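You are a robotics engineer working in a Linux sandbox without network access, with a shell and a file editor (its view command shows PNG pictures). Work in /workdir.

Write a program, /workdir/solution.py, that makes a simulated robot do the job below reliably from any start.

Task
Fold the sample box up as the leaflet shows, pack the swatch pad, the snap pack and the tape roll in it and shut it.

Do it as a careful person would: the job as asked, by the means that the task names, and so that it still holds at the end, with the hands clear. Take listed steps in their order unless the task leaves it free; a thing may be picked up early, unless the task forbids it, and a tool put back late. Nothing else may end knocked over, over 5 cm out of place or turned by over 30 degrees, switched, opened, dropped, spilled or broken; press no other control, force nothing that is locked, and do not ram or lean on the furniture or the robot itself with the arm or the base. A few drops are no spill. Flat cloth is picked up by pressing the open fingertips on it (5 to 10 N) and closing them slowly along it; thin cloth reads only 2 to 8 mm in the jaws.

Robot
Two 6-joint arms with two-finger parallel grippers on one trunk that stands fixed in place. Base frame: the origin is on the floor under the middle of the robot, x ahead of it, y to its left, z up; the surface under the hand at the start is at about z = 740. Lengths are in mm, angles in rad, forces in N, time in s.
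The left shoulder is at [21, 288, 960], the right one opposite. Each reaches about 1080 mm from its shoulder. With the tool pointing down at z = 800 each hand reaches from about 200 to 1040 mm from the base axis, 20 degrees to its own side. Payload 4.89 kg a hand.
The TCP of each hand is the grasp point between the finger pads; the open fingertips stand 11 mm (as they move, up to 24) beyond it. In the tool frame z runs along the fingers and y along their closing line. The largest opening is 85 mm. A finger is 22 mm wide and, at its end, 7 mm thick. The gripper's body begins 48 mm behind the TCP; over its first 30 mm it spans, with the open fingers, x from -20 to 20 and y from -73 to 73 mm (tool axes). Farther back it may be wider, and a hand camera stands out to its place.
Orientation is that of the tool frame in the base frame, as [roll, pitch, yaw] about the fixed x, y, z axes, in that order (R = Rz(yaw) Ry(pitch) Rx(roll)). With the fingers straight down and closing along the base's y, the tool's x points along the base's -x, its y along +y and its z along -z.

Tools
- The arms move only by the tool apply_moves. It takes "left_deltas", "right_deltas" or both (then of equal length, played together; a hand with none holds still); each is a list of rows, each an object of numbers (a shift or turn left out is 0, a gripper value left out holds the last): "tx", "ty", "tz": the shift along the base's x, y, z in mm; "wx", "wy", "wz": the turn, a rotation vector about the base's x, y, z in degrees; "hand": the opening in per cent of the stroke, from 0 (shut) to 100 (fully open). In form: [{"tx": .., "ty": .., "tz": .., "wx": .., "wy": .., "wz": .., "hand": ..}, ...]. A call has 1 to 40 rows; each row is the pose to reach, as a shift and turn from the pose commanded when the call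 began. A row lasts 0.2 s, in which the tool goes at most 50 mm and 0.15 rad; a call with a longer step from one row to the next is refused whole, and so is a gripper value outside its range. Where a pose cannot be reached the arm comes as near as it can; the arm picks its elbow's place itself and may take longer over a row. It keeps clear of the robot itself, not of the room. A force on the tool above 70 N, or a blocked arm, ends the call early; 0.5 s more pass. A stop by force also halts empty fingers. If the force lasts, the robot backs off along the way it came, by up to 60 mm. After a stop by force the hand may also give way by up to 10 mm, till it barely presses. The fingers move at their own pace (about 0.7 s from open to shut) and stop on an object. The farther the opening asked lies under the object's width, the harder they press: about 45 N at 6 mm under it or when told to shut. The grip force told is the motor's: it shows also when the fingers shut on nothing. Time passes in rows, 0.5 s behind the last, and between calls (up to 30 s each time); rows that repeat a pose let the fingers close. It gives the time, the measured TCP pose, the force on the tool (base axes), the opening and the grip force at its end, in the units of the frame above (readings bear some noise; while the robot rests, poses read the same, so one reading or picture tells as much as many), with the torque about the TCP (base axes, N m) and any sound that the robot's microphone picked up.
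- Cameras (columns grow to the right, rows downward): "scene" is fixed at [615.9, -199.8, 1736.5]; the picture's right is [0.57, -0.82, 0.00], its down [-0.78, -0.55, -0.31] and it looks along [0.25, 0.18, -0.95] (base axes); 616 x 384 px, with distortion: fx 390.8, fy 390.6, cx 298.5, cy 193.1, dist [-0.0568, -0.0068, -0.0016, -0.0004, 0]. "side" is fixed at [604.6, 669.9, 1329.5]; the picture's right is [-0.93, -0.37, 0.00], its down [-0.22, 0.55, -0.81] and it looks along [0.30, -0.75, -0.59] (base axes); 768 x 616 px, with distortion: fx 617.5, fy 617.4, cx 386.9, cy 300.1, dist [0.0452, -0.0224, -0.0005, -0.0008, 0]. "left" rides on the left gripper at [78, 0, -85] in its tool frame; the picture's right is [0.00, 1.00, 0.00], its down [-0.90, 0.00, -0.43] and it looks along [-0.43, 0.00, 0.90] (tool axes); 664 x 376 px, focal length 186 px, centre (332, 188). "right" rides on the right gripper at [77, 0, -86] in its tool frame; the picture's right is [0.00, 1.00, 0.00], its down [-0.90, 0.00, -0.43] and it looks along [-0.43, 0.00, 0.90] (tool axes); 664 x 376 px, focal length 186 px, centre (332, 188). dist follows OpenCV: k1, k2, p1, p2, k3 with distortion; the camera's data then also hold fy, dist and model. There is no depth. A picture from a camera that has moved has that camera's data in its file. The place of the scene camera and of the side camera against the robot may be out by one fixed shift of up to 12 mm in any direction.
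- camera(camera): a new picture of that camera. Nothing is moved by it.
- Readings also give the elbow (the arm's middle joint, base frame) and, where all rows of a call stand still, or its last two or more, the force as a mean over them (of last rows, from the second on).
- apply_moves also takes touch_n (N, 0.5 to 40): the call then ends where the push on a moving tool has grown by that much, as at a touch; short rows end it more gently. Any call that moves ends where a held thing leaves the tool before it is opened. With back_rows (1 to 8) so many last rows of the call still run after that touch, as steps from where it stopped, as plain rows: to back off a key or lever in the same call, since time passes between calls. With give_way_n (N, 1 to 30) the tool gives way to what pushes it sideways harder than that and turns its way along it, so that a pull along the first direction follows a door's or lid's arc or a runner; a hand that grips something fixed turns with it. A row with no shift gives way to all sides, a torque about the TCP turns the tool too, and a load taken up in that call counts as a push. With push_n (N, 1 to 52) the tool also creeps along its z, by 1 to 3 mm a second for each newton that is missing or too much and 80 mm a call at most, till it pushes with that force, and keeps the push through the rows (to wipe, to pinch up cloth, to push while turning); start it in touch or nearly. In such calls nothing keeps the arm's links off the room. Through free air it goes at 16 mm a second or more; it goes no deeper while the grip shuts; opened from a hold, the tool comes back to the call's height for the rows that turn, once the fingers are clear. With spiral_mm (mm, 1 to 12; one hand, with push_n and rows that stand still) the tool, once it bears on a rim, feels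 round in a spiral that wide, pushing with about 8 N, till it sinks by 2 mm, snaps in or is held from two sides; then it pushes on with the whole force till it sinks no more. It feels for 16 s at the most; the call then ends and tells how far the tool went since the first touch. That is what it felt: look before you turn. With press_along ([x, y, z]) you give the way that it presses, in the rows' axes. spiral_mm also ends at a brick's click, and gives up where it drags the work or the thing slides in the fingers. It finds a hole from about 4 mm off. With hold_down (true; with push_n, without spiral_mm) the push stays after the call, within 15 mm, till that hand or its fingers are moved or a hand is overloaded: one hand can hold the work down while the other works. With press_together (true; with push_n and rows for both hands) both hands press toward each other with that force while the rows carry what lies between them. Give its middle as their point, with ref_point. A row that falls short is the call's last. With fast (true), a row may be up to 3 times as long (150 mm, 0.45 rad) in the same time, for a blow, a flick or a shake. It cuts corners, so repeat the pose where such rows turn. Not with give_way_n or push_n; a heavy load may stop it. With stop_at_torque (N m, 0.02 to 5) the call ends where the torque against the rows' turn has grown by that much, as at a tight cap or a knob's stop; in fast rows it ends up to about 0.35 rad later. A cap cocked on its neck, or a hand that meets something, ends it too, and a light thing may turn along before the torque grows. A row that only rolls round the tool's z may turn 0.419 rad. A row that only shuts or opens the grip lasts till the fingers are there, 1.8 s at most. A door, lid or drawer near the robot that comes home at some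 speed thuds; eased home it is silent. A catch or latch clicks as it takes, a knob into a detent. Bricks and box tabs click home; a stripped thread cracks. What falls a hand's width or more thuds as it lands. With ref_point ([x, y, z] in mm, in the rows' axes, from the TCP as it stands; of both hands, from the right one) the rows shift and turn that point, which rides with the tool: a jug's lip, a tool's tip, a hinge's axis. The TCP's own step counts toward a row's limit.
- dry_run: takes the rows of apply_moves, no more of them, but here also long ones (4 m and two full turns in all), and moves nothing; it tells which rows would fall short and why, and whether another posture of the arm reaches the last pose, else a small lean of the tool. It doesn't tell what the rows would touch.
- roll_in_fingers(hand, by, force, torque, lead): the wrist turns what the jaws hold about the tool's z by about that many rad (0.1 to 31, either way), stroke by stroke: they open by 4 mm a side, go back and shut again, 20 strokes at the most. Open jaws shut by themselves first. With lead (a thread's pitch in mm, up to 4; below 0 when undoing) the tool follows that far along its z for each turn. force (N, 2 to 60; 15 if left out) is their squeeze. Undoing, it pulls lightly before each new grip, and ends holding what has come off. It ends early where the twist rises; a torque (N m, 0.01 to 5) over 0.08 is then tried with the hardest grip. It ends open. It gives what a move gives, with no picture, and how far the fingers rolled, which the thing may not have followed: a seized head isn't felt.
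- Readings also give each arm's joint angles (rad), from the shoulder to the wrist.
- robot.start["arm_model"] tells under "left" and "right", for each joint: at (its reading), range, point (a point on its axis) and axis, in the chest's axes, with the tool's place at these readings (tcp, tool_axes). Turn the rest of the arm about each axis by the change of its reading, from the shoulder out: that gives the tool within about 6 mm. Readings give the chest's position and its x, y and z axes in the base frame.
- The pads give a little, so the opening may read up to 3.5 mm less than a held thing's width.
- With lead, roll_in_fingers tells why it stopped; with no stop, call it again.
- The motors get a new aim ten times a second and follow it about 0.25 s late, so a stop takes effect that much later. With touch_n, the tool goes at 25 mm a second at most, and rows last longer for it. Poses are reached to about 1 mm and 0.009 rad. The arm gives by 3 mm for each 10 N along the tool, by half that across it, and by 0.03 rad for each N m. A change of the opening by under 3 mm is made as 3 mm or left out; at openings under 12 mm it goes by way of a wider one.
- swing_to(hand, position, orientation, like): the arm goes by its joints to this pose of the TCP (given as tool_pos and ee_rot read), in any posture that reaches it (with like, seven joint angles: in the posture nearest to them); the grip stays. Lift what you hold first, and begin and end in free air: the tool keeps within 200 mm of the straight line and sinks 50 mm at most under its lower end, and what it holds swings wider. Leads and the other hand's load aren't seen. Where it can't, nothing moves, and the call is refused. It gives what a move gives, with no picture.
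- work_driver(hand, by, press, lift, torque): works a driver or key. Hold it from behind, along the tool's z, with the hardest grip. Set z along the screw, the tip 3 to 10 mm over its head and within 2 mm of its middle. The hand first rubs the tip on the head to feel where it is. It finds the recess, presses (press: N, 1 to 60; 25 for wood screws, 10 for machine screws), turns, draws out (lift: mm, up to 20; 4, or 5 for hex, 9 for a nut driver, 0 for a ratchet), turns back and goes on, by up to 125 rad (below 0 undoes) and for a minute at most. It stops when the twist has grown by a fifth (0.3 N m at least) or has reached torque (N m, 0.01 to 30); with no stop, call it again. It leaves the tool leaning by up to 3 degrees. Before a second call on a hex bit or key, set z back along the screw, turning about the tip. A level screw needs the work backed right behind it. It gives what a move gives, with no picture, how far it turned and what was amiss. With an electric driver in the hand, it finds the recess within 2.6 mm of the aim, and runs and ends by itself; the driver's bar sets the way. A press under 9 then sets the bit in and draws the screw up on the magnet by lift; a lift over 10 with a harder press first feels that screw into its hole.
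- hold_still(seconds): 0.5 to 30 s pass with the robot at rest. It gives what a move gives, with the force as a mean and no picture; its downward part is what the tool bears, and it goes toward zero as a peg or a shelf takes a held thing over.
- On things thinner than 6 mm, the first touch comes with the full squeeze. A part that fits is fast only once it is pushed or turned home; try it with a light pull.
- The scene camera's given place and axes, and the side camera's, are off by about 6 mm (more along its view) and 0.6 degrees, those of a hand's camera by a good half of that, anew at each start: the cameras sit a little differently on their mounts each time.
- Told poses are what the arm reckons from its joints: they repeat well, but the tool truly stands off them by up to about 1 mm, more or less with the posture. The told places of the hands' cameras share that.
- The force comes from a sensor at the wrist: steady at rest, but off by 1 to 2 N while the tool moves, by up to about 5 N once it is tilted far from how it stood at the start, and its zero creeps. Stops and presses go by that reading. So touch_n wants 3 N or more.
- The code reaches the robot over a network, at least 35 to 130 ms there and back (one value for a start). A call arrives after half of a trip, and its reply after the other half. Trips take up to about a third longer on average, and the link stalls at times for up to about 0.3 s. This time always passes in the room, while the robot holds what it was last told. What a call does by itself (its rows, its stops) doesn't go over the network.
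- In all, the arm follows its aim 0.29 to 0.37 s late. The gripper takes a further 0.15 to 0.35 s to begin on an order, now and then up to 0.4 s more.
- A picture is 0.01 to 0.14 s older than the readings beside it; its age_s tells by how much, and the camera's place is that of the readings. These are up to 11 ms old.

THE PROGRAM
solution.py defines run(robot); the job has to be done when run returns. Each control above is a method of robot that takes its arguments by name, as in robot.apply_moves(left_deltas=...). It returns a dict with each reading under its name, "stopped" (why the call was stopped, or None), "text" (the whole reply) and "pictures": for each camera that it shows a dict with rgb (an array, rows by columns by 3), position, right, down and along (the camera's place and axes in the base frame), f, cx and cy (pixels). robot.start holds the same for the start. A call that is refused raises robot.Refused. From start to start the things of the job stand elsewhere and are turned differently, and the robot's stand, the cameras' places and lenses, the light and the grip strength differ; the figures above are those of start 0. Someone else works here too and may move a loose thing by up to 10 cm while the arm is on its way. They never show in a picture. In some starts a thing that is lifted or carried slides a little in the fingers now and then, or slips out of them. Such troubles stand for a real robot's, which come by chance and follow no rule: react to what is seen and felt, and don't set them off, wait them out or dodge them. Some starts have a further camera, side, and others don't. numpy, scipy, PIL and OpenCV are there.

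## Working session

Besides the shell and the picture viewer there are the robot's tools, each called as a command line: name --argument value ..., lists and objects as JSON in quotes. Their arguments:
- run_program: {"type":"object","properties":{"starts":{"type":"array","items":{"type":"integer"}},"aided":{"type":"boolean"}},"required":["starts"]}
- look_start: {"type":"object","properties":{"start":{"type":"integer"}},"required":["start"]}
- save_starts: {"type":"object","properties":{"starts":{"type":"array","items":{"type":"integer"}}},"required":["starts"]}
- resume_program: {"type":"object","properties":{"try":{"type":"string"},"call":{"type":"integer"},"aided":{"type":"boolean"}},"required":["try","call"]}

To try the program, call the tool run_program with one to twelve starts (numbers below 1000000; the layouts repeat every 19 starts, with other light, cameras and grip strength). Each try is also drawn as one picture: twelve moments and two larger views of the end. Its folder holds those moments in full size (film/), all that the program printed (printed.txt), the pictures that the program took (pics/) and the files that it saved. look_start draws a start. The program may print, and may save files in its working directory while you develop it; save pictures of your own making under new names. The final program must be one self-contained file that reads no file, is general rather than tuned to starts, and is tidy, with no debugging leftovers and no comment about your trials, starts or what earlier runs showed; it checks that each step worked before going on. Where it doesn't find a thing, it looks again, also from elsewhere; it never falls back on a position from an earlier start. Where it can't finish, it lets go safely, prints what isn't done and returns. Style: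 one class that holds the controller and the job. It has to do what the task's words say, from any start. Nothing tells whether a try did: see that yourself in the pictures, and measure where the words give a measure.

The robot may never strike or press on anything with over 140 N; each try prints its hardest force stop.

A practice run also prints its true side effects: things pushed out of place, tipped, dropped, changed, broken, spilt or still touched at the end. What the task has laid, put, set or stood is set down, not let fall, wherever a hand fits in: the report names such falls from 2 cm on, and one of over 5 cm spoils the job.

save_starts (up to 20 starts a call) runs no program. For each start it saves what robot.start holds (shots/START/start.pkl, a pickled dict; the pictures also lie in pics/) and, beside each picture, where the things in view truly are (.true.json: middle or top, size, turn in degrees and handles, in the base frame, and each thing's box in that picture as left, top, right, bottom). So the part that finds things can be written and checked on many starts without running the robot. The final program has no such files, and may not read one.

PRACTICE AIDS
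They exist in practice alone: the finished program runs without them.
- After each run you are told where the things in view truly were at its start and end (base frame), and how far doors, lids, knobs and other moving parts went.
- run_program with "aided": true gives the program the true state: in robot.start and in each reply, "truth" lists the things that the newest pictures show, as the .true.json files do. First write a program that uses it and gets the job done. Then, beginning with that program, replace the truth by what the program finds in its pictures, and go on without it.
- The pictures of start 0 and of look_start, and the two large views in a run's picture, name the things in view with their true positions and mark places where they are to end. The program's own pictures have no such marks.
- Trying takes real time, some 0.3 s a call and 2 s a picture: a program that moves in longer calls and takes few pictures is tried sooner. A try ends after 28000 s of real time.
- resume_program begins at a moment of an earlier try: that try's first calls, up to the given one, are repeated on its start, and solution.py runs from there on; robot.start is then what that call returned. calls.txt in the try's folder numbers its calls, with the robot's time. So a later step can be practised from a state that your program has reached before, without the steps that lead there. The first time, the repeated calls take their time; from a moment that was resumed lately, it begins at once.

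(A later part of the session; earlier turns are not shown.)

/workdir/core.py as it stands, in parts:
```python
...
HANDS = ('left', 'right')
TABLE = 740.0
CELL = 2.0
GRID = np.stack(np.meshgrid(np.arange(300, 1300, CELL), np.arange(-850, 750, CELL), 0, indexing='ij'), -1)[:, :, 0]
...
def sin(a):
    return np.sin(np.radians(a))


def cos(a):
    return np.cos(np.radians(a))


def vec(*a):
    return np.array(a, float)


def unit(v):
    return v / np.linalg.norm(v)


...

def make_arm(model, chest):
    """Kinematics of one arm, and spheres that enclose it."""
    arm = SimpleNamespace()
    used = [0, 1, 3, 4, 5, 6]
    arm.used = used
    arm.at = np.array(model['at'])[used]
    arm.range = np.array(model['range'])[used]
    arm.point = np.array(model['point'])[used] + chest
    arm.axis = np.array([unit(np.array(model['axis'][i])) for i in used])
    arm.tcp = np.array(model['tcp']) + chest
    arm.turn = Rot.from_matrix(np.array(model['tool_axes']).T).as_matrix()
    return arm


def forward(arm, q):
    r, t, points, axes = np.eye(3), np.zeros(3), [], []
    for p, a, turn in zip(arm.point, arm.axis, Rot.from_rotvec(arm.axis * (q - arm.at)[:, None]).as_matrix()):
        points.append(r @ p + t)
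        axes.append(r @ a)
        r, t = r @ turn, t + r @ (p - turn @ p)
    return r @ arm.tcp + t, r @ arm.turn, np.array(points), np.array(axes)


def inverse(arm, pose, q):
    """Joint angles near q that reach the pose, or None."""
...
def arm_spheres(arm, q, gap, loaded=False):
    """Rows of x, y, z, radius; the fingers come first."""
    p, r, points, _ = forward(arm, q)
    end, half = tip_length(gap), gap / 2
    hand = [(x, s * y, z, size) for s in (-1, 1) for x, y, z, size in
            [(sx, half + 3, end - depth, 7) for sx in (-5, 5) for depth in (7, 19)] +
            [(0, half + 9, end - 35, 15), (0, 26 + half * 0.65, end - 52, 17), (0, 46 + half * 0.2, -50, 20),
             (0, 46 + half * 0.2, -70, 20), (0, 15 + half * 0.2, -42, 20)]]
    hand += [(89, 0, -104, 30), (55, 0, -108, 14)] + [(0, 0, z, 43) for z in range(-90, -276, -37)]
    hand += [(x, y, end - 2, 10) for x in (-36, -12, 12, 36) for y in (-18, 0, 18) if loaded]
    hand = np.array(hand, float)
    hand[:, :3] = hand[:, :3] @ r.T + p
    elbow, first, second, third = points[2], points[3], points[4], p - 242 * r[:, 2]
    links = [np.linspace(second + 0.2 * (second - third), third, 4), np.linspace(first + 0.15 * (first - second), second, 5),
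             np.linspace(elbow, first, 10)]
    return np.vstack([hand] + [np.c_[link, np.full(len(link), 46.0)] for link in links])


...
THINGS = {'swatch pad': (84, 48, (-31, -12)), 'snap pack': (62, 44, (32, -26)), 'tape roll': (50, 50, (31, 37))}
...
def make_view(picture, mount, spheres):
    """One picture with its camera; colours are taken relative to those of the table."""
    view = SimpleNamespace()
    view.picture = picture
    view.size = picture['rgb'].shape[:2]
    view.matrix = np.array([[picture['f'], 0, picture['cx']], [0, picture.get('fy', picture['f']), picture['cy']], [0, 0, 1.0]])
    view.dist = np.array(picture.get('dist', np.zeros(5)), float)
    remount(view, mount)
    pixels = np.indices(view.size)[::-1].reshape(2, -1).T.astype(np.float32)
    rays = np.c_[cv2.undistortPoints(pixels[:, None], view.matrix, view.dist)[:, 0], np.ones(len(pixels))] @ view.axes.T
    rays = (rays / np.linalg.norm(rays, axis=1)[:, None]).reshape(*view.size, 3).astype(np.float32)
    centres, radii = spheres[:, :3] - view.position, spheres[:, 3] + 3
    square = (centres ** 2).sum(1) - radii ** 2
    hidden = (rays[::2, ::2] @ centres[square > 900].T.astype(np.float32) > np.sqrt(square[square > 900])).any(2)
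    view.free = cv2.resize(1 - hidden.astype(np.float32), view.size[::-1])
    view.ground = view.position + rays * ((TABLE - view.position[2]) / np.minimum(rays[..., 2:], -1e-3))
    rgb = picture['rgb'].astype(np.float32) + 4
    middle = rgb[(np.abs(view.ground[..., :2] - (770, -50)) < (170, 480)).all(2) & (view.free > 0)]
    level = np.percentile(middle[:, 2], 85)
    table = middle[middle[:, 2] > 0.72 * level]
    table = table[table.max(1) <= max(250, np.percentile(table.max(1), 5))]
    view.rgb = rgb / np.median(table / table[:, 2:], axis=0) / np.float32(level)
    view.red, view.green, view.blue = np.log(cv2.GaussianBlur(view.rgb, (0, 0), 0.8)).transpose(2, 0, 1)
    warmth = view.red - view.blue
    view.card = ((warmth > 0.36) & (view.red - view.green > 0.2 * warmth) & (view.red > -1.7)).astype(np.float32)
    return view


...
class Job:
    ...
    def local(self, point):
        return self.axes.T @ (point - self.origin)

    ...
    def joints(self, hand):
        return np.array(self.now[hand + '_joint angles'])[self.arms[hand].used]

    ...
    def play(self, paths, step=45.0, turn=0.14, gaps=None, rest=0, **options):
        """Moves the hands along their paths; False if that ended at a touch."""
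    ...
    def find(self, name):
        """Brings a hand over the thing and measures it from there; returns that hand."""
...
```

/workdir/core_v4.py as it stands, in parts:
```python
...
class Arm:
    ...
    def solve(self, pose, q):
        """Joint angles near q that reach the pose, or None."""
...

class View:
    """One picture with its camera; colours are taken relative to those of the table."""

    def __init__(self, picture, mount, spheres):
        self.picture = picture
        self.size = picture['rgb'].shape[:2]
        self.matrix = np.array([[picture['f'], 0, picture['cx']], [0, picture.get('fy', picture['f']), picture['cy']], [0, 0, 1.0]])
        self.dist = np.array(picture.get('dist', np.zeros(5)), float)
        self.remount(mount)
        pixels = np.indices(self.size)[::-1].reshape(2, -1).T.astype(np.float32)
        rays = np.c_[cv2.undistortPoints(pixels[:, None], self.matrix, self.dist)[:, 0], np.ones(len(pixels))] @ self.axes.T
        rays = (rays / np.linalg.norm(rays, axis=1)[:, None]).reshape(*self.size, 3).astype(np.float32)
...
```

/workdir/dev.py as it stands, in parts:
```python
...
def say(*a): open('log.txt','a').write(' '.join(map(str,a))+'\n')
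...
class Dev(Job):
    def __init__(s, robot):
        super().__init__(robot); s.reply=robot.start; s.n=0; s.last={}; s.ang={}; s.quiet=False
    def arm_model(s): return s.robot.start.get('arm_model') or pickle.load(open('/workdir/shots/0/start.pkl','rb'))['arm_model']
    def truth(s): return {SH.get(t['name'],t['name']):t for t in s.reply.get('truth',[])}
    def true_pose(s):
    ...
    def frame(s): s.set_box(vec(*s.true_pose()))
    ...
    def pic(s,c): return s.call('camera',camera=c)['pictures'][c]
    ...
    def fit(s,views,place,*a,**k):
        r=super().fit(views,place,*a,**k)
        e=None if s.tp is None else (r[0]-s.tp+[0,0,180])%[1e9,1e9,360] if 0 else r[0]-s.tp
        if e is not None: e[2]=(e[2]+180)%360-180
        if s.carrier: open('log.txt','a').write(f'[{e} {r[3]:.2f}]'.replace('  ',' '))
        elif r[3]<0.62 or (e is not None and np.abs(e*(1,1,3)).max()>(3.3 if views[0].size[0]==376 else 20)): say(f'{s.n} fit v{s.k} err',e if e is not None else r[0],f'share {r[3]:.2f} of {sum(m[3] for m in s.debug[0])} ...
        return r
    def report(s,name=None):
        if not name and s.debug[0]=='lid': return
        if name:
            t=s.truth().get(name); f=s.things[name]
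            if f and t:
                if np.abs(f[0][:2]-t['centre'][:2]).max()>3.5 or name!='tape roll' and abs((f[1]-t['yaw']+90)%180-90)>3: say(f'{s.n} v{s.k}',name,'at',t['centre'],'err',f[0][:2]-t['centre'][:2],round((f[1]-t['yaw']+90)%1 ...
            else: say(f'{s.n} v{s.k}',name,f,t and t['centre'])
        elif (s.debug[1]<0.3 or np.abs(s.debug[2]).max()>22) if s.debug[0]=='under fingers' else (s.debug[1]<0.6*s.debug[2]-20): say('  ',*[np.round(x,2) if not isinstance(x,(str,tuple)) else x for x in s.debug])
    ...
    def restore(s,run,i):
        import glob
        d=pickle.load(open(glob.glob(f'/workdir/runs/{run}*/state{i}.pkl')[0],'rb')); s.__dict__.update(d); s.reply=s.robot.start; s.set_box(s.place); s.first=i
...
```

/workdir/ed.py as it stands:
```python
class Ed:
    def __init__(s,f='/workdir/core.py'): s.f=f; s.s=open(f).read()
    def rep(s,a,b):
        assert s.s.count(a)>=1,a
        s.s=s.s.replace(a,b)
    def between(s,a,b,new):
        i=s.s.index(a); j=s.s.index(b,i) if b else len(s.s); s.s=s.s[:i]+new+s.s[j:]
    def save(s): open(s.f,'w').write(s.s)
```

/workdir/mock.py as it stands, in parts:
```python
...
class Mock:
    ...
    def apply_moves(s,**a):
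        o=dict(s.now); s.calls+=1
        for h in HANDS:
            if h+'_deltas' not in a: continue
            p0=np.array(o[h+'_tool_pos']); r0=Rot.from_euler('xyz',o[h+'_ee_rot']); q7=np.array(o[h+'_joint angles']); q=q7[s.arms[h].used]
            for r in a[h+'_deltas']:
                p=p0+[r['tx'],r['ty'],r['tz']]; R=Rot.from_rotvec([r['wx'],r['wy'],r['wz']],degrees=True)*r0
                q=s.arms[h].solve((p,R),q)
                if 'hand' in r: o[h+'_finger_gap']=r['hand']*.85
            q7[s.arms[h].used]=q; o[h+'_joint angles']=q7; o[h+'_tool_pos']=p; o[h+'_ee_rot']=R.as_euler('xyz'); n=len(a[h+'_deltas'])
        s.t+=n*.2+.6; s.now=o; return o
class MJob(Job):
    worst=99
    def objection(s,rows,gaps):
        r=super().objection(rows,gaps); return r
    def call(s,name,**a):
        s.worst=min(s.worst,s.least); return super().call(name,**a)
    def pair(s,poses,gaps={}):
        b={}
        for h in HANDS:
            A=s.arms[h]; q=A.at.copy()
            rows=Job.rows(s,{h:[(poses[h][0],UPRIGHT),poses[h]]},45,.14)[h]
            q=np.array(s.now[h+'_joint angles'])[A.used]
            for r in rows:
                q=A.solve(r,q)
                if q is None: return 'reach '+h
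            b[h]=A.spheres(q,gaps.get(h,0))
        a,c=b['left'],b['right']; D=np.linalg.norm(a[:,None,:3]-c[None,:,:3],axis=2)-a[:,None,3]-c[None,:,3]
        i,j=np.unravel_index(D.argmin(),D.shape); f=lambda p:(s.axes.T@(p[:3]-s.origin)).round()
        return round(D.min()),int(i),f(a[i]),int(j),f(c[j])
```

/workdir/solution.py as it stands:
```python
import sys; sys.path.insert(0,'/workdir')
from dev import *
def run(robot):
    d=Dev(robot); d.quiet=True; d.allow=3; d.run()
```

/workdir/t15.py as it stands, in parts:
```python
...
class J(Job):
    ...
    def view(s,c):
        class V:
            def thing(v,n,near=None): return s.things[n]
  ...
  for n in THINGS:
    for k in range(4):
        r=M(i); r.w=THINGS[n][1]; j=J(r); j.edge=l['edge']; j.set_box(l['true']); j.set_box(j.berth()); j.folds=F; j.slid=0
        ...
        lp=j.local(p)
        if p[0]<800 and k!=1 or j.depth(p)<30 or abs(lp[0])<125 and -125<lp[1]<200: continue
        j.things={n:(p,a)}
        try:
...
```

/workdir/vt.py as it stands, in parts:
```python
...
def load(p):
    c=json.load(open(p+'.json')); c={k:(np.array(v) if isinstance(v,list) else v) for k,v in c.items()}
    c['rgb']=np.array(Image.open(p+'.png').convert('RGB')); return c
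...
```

```bash
cd /workdir && python3 - <<'E'
import re
from ed import Ed
e=Ed()
e.between("def make_arm","def forward",'''def make_arm(model, chest):
    """The kinematic chain of one arm, in the base frame."""
    at, limits, point, axis = (np.array(model[key], float)[JOINTS] for key in ('at', 'range', 'point', 'axis'))
    return SimpleNamespace(at=at, range=limits, point=point + chest, axis=np.array([unit(a) for a in axis]),
                           tcp=np.array(model['tcp']) + chest, turn=Rot.from_matrix(np.array(model['tool_axes']).T).as_matrix())


''')
e.rep("def forward(arm, q):\n",'def forward(arm, q):\n    """The tool\'s place and turn at these joint angles, and the joints\' points and axes."""\n')
e.rep('"""Rows of x, y, z, radius; the fingers come first."""','"""Spheres that enclose the arm and its load, as rows of x, y, z, radius."""')
e.rep("[self.arms[hand].used]","[JOINTS]")
e.rep("TABLE = 740.0\n","JOINTS = [0, 1, 3, 4, 5, 6]\nTABLE = 740.0\n")
e.rep("    level = np.percentile(middle[:, 2], 85)\n","    if len(middle) < 100:\n        raise RuntimeError('the table is not in the picture')\n    level = np.percentile(middle[:, 2], 85)\n")
e.save()
d=Ed('/workdir/dev.py')
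d.between("    def __init__(s, robot):","    def truth(s)",'''    def __init__(s, robot, shot=0):
        class P:
            start={**pickle.load(open(f'/workdir/shots/{shot}/start.pkl','rb')),'pictures':{'scene':0},**{k:v for k,v in robot.start.items() if k!='pictures' or 'arm_model' in robot.start}}
            def __getattr__(p,k): return getattr(robot,k)
        super().__init__(P()); s.reply=robot.start; s.n=0; s.last={}; s.ang={}; s.quiet=False
''')
d.rep(" of {sum(m[3] for m in s.debug[0])}","")
d.between("    def report(","    first=0",'''    def find(s,name):
        k=getattr(s,'k',0); h=super().find(name); t=s.truth().get(name); f=s.things[name]
        if s.k-k>2: open('log.txt','a').write(f'(looks {name} v{k+1}-{s.k}) ')
        if t and (np.abs(f[0][:2]-t['centre'][:2]).max()>(3.5 if s.folds else 7) or name!='tape roll' and abs((f[1]-t['yaw']+90)%180-90)>4): say(f'{s.n} v{s.k}',name,'at',t['centre'],'err',f[0][:2]-t['centre'][:2],round((f[1]-t['yaw']+90)%180-90))
        return h
''')
d.rep("if s.carrier: open('log.txt','a').write(f'[{e} {r[3]:.2f}]'.replace('  ',' '))\n        elif r[3]<0.62","if r[3]<0.62")
d.save()
m=Ed('/workdir/mock.py')
m.rep("Arm(","make_arm("); m.rep("s.arms[h].used","JOINTS"); m.rep("s.arms[h].solve(","inverse(s.arms[h],"); m.between("class MJob",None,'''class View:
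    def __init__(s,*a): s.__dict__.update(make_view(*a).__dict__)
    project,plan,silhouette,agreement,match,thing=project,ground_plan,silhouette,agreement,match_rim,spot_thing
''')
m.save()
E
cat > drop_dev.py <<'E'
import sys; sys.path.insert(0,'/workdir')
from dev import *
DROPS={'swatch pad':[(80,0,0),(-10,10,50)],'snap pack':[(-15,-10,30)],'tape roll':[(30,-80,0)]}
class D(Dev):
    def carry(s,name,spot,c,h):
        if DROPS[name] and h>50:
            x,y,a=DROPS[name].pop(0); c=vec(sin(a),cos(a),0)
            super().carry(name,(x,y),(c,-c),h); hand=s.carrier; s.carrier=None
            s.play({},gaps={hand:THINGS[name][1]+14},rest=5); s.pic(hand); t=s.truth().get(name)
            say('DROP',s.n,name,t and (s.local(vec(*t['centre'])),t['yaw'],t['tilt']))
            raise RuntimeError('drop')
        super().carry(name,spot,c,h)
    def angles(s): say({n[:2]:(s.local(vec(*t['centre'])).round().tolist(),round((t['yaw']-s.place[2])%180),t['tilt']) for n,t in s.truth().items() if n in THINGS})
def run(robot):
    d=D(robot,18); d.quiet=True; d.allow=9; d.restore('060_start18',12); d.run()
E
cp drop_dev.py solution.py; sed -i 's/for k in range(4)/for k in range(1)/; s/if p\[0\]<800 and k!=1 or/if/; s/class V:/return None/; /def thing(v,n,near=None)/d; /return V()/d' t15.py; sed -i 's/^        j.things={n:(p,a)}/        j.things={n:(p,a)}; core.spot_thing=lambda v,n,near=None: j.things[n]/' t15.py; time python3 t15.py
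```

```text
0 swatch pad 0 [1035.  188.] slid 6
0 snap pack 0 [ 742. -346.] slid 8
1 swatch pad 0 [881. 343.] slid 4
1 snap pack 0 [ 677. -364.] slid 8
2 swatch pad 0 [898. 325.] slid 4
2 snap pack 0 [ 958. -214.] slid 9
3 swatch pad 0 [808. 290.] slid 4
3 snap pack 0 [ 819. -486.] slid 8
4 swatch pad 0 [812. 264.] slid 4
4 snap pack 0 [ 665. -531.] slid 8
5 swatch pad 0 [892. 331.] slid 4
5 snap pack 0 [ 946. -335.] slid 8
6 swatch pad 0 [723. 400.] slid 4
6 snap pack 0 [ 628. -248.] slid 8
7 swatch pad 0 [989.  81.] slid 6
7 snap pack 0 [ 579. -532.] slid 8
8 swatch pad 0 [897. 142.] slid 4
8 snap pack 0 [ 875. -561.] slid 8
9 swatch pad 0 [862. 277.] slid 4
9 snap pack 0 [ 707. -554.] slid 8
10 swatch pad 0 [922. 408.] slid 4
10 snap pack 0 [ 670. -388.] slid 8
11 swatch pad 0 [812. 284.] slid 4
11 snap pack 0 [ 859. -314.] slid 8
12 swatch pad 0 [936.  82.] slid 5
12 snap pack 0 [ 594. -458.] slid 8
13 swatch pad 0 [685. 431.] slid 4
13 snap pack 0 [ 670. -221.] slid 8
14 swatch pad 0 [859. 363.] slid 4
14 snap pack 0 [ 976. -257.] slid 9
15 swatch pad 0 [839. 406.] slid 4
15 snap pack 0 [ 686. -302.] slid 8
16 swatch pad 0 [681. 345.] slid 4
16 snap pack 0 [ 937. -242.] slid 8
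17 swatch pad 0 [861. 303.] slid 4
17 snap pack 0 [ 975. -317.] slid 9
18 swatch pad 0 [846. 361.] slid 4
18 snap pack 0 [ 933. -284.] slid 8
real	3m24.334s
user	3m22.930s
sys	0m0.116s
```

resume_program --try "060_start18" --call 430 --aided true

```text
start 18: the program ran to its end; ended at 1058 s after 66 calls; force stops 0; side effects: swatch pad was let fall 3 cm into its place; picture: runs/061_start18/film.png
truly, at the start (base frame, mm): sample box middle [738.0, -57.0, 741.0], turned 1.0 degrees; swatch pad middle [846.0, 361.0, 749.0], turned 60.0 degrees; sample box inside top [738.0, -56.0, 743.0], turned 1.0 degrees; snap pack middle [933.0, -284.0, 749.0], turned -60.0 degrees; tape roll middle [806.0, -370.0, 750.0], turned 26.0 degrees; sample box left lid wing middle [633.0, 154.0, 741.0], turned to 0.0 degrees (shut 90.0, open 0.0); sample box lid flap middle [734.0, 249.0, 741.0], turned to 0.0 degrees (shut 90.0, open 0.0); sample box lid middle [735.0, 152.0, 741.0], turned to 0.0 degrees (shut 90.0, open 0.0); sample box left front ear middle [627.0, -166.0, 741.0], turned to -0.0 degrees (shut 90.0, open 0.0); sample box left back ear middle [624.0, 48.0, 741.0], turned to 0.0 degrees (shut 90.0, open 0.0); sample box inner wall middle [740.0, -222.0, 741.0], turned to -0.0 degrees (shut 90.0, open 0.0); sample box wall top middle [739.0, -193.0, 741.0], turned to -0.0 degrees (shut 90.0, open 0.0); sample box front wall middle [739.0, -165.0, 741.0], turned to -0.0 degrees (shut 90.0, open 0.0); sample box right lid wing middle [837.0, 157.0, 741.0], turned to 0.0 degrees (shut 90.0, open 0.0); sample box back wall middle [736.0, 50.0, 741.0], turned to -0.0 degrees (shut 90.0, open 0.0); sample box left side middle [626.0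, -59.0, 741.0], turned to 0.0 degrees (shut 90.0, open 0.0)
truly, at the end (base frame, mm): sample box middle [642.0, -78.0, 741.0], turned 1.0 degrees; swatch pad middle [712.0, -75.0, 767.0], turned 91.0 degrees; sample box inside top [642.0, -76.0, 743.0], turned 1.0 degrees; snap pack middle [933.0, -284.0, 749.0], turned -60.0 degrees; tape roll middle [806.0, -370.0, 750.0], turned 26.0 degrees; sample box wall top middle [643.0, -156.0, 793.0], turned to 90.3 degrees (shut 90.0, open 0.0); sample box front wall middle [643.0, -159.0, 767.0], turned to 89.4 degrees (shut 90.0, open 0.0); sample box inner wall middle [643.0, -152.0, 767.0], turned to 88.9 degrees (shut 90.0, open 0.0); sample box right front ear middle [701.0, -155.0, 767.0], turned to 89.6 degrees (shut 90.0, open 0.0); sample box left front ear middle [586.0, -157.0, 767.0], turned to 89.6 degrees (shut 90.0, open 0.0); sample box right side middle [728.0, -76.0, 767.0], turned to 89.3 degrees (shut 90.0, open 0.0); sample box left side middle [555.0, -80.0, 767.0], turned to 89.3 degrees (shut 90.0, open 0.0); sample box right back ear middle [698.0, 0.0, 767.0], turned to 93.7 degrees (shut 90.0, open 0.0); sample box left back ear middle [582.0, -4.0, 767.0], turned to 96.6 degrees (shut 90.0, open 0.0); sample box back wall middle [639.0, 25.0, 756.0], turned to 35.4 degrees (shut 90.0, open 0.0); sample box lid flap middle [636.0, 172.0, 879.0], turned to 55.0 degrees (shut 90.0, open 0.0)
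truly, parts that move: sample box left lid wing turns from 90 (shut) to 0 (open) degrees: 0 at the start, 0 to 153.4 on the way, 89.6 at the end; sample box lid flap turns from 90 (shut) to 0 (open) degrees: 0 at the start, 0 to 105.1 on the way, 55 at the end; sample box lid turns from 90 (shut) to 0 (open) degrees: 0 at the start, -0.8 to 7.2 on the way, -0.8 at the end; sample box left front ear turns from 90 (shut) to 0 (open) degrees: -0 at the start, -7 to 143.4 on the way, 89.6 at the end; sample box left back ear turns from 90 (shut) to 0 (open) degrees: 0 at the start, -7 to 161.8 on the way, 96.6 at the end; sample box inner wall turns from 90 (shut) to 0 (open) degrees: -0 at the start, -0 to 108.3 on the way, 88.9 at the end; sample box wall top turns from 90 (shut) to 0 (open) degrees: -0 at the start, -0 to 108.4 on the way, 90.3 at the end; sample box front wall turns from 90 (shut) to 0 (open) degrees: -0 at the start, -0 to 90.8 on the way, 89.4 at the end
Could not pack the swatch pad: drop.
Could not pack the swatch pad: the box does not look as it should.
Could not pack the swatch pad: the box does not look as it should.
Could not pack the swatch pad: the box does not look as it should.
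Could not pack the swatch pad: the box does not look as it should.
Not done: pack the swatch pad, pack the snap pack, pack the tape roll, shut the lid.
```

```bash
cd /workdir && ./L | cut -c1-260
```

```text
=== 061_start18
(looks swatch pad v1-3) DROP 475 swatch pad (array([71.2,  0.7, 27. ]), 91.0, 90)
!! step 12 from 454 at 475 RuntimeError('drop') [('pack', 991), ('carry', 11)]
{'sw': ([71.0, 1.0, 27.0], 89, 90), 'sn': ([287.0, -214.0, 9.0], 118, 0), 'ta': ([157.0, -297.0, 10.0], 24, 0)}
483 fit v4 err [-23.7   3.4  -0.1] share 0.47 [-0.1 -0.1  0.4  0.   0.   0.   0. ]
486 fit v5 err [-17.5  -0.2   0.2] share 0.40 [91 91 89 89 89 90 90 96 96 93 94 58 36]
486 fit v5 err [ 21.2 -57.4  19.6] share 0.06 [91 91 89 89 89 90 90 96 96 93 94 58 36]
493 fit v6 err [-18.4   3.9  -0.1] share 0.49 [-0.1 -0.2  0.5  0.   0.  -0.   0. ]
496 fit v7 err [-17.4   0.    0.1] share 0.41 [91 91 89 89 89 90 90 96 96 93 94 58 36]
496 fit v7 err [ 18.9 -55.7  18.6] share 0.06 [91 90 89 89 89 90 90 96 96 93 94 58 36]
503 fit v8 err [-24.3   3.7  -0. ] share 0.48 [-0.1 -0.1  0.   0.1  0.   0.   0. ]
506 fit v9 err [-18.3  -0.1   0.1] share 0.40 [91 91 89 89 89 90 90 96 96 93 94 58 36]
506 fit v9 err [ 25.2 -66.6  25.2] share 0.06 [91 91 89 89 89 90 90 96 96 93 94 58 36]
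513 fit v10 err [-20.7   3.4  -0.1] share 0.51 [-0.1 -0.2  0.3  0.   0.  -0.   0. ]
516 fit v11 err [-17.8   0.1   0.2] share 0.40 [91 91 89 89 89 90 90 96 96 93 94 58 36]
516 fit v11 err [ 22.1 -58.2  21.4] share 0.04 [91 90 89 89 89 90 90 96 96 93 94 58 36]
end 520 1058.2
{'sw': ([91.0, -2.0, 27.0], 90, 90), 'sn': ([308.0, -216.0, 9.0], 119, 0), 'ta': ([179.0, -299.0, 10.0], 25, 0)}
```

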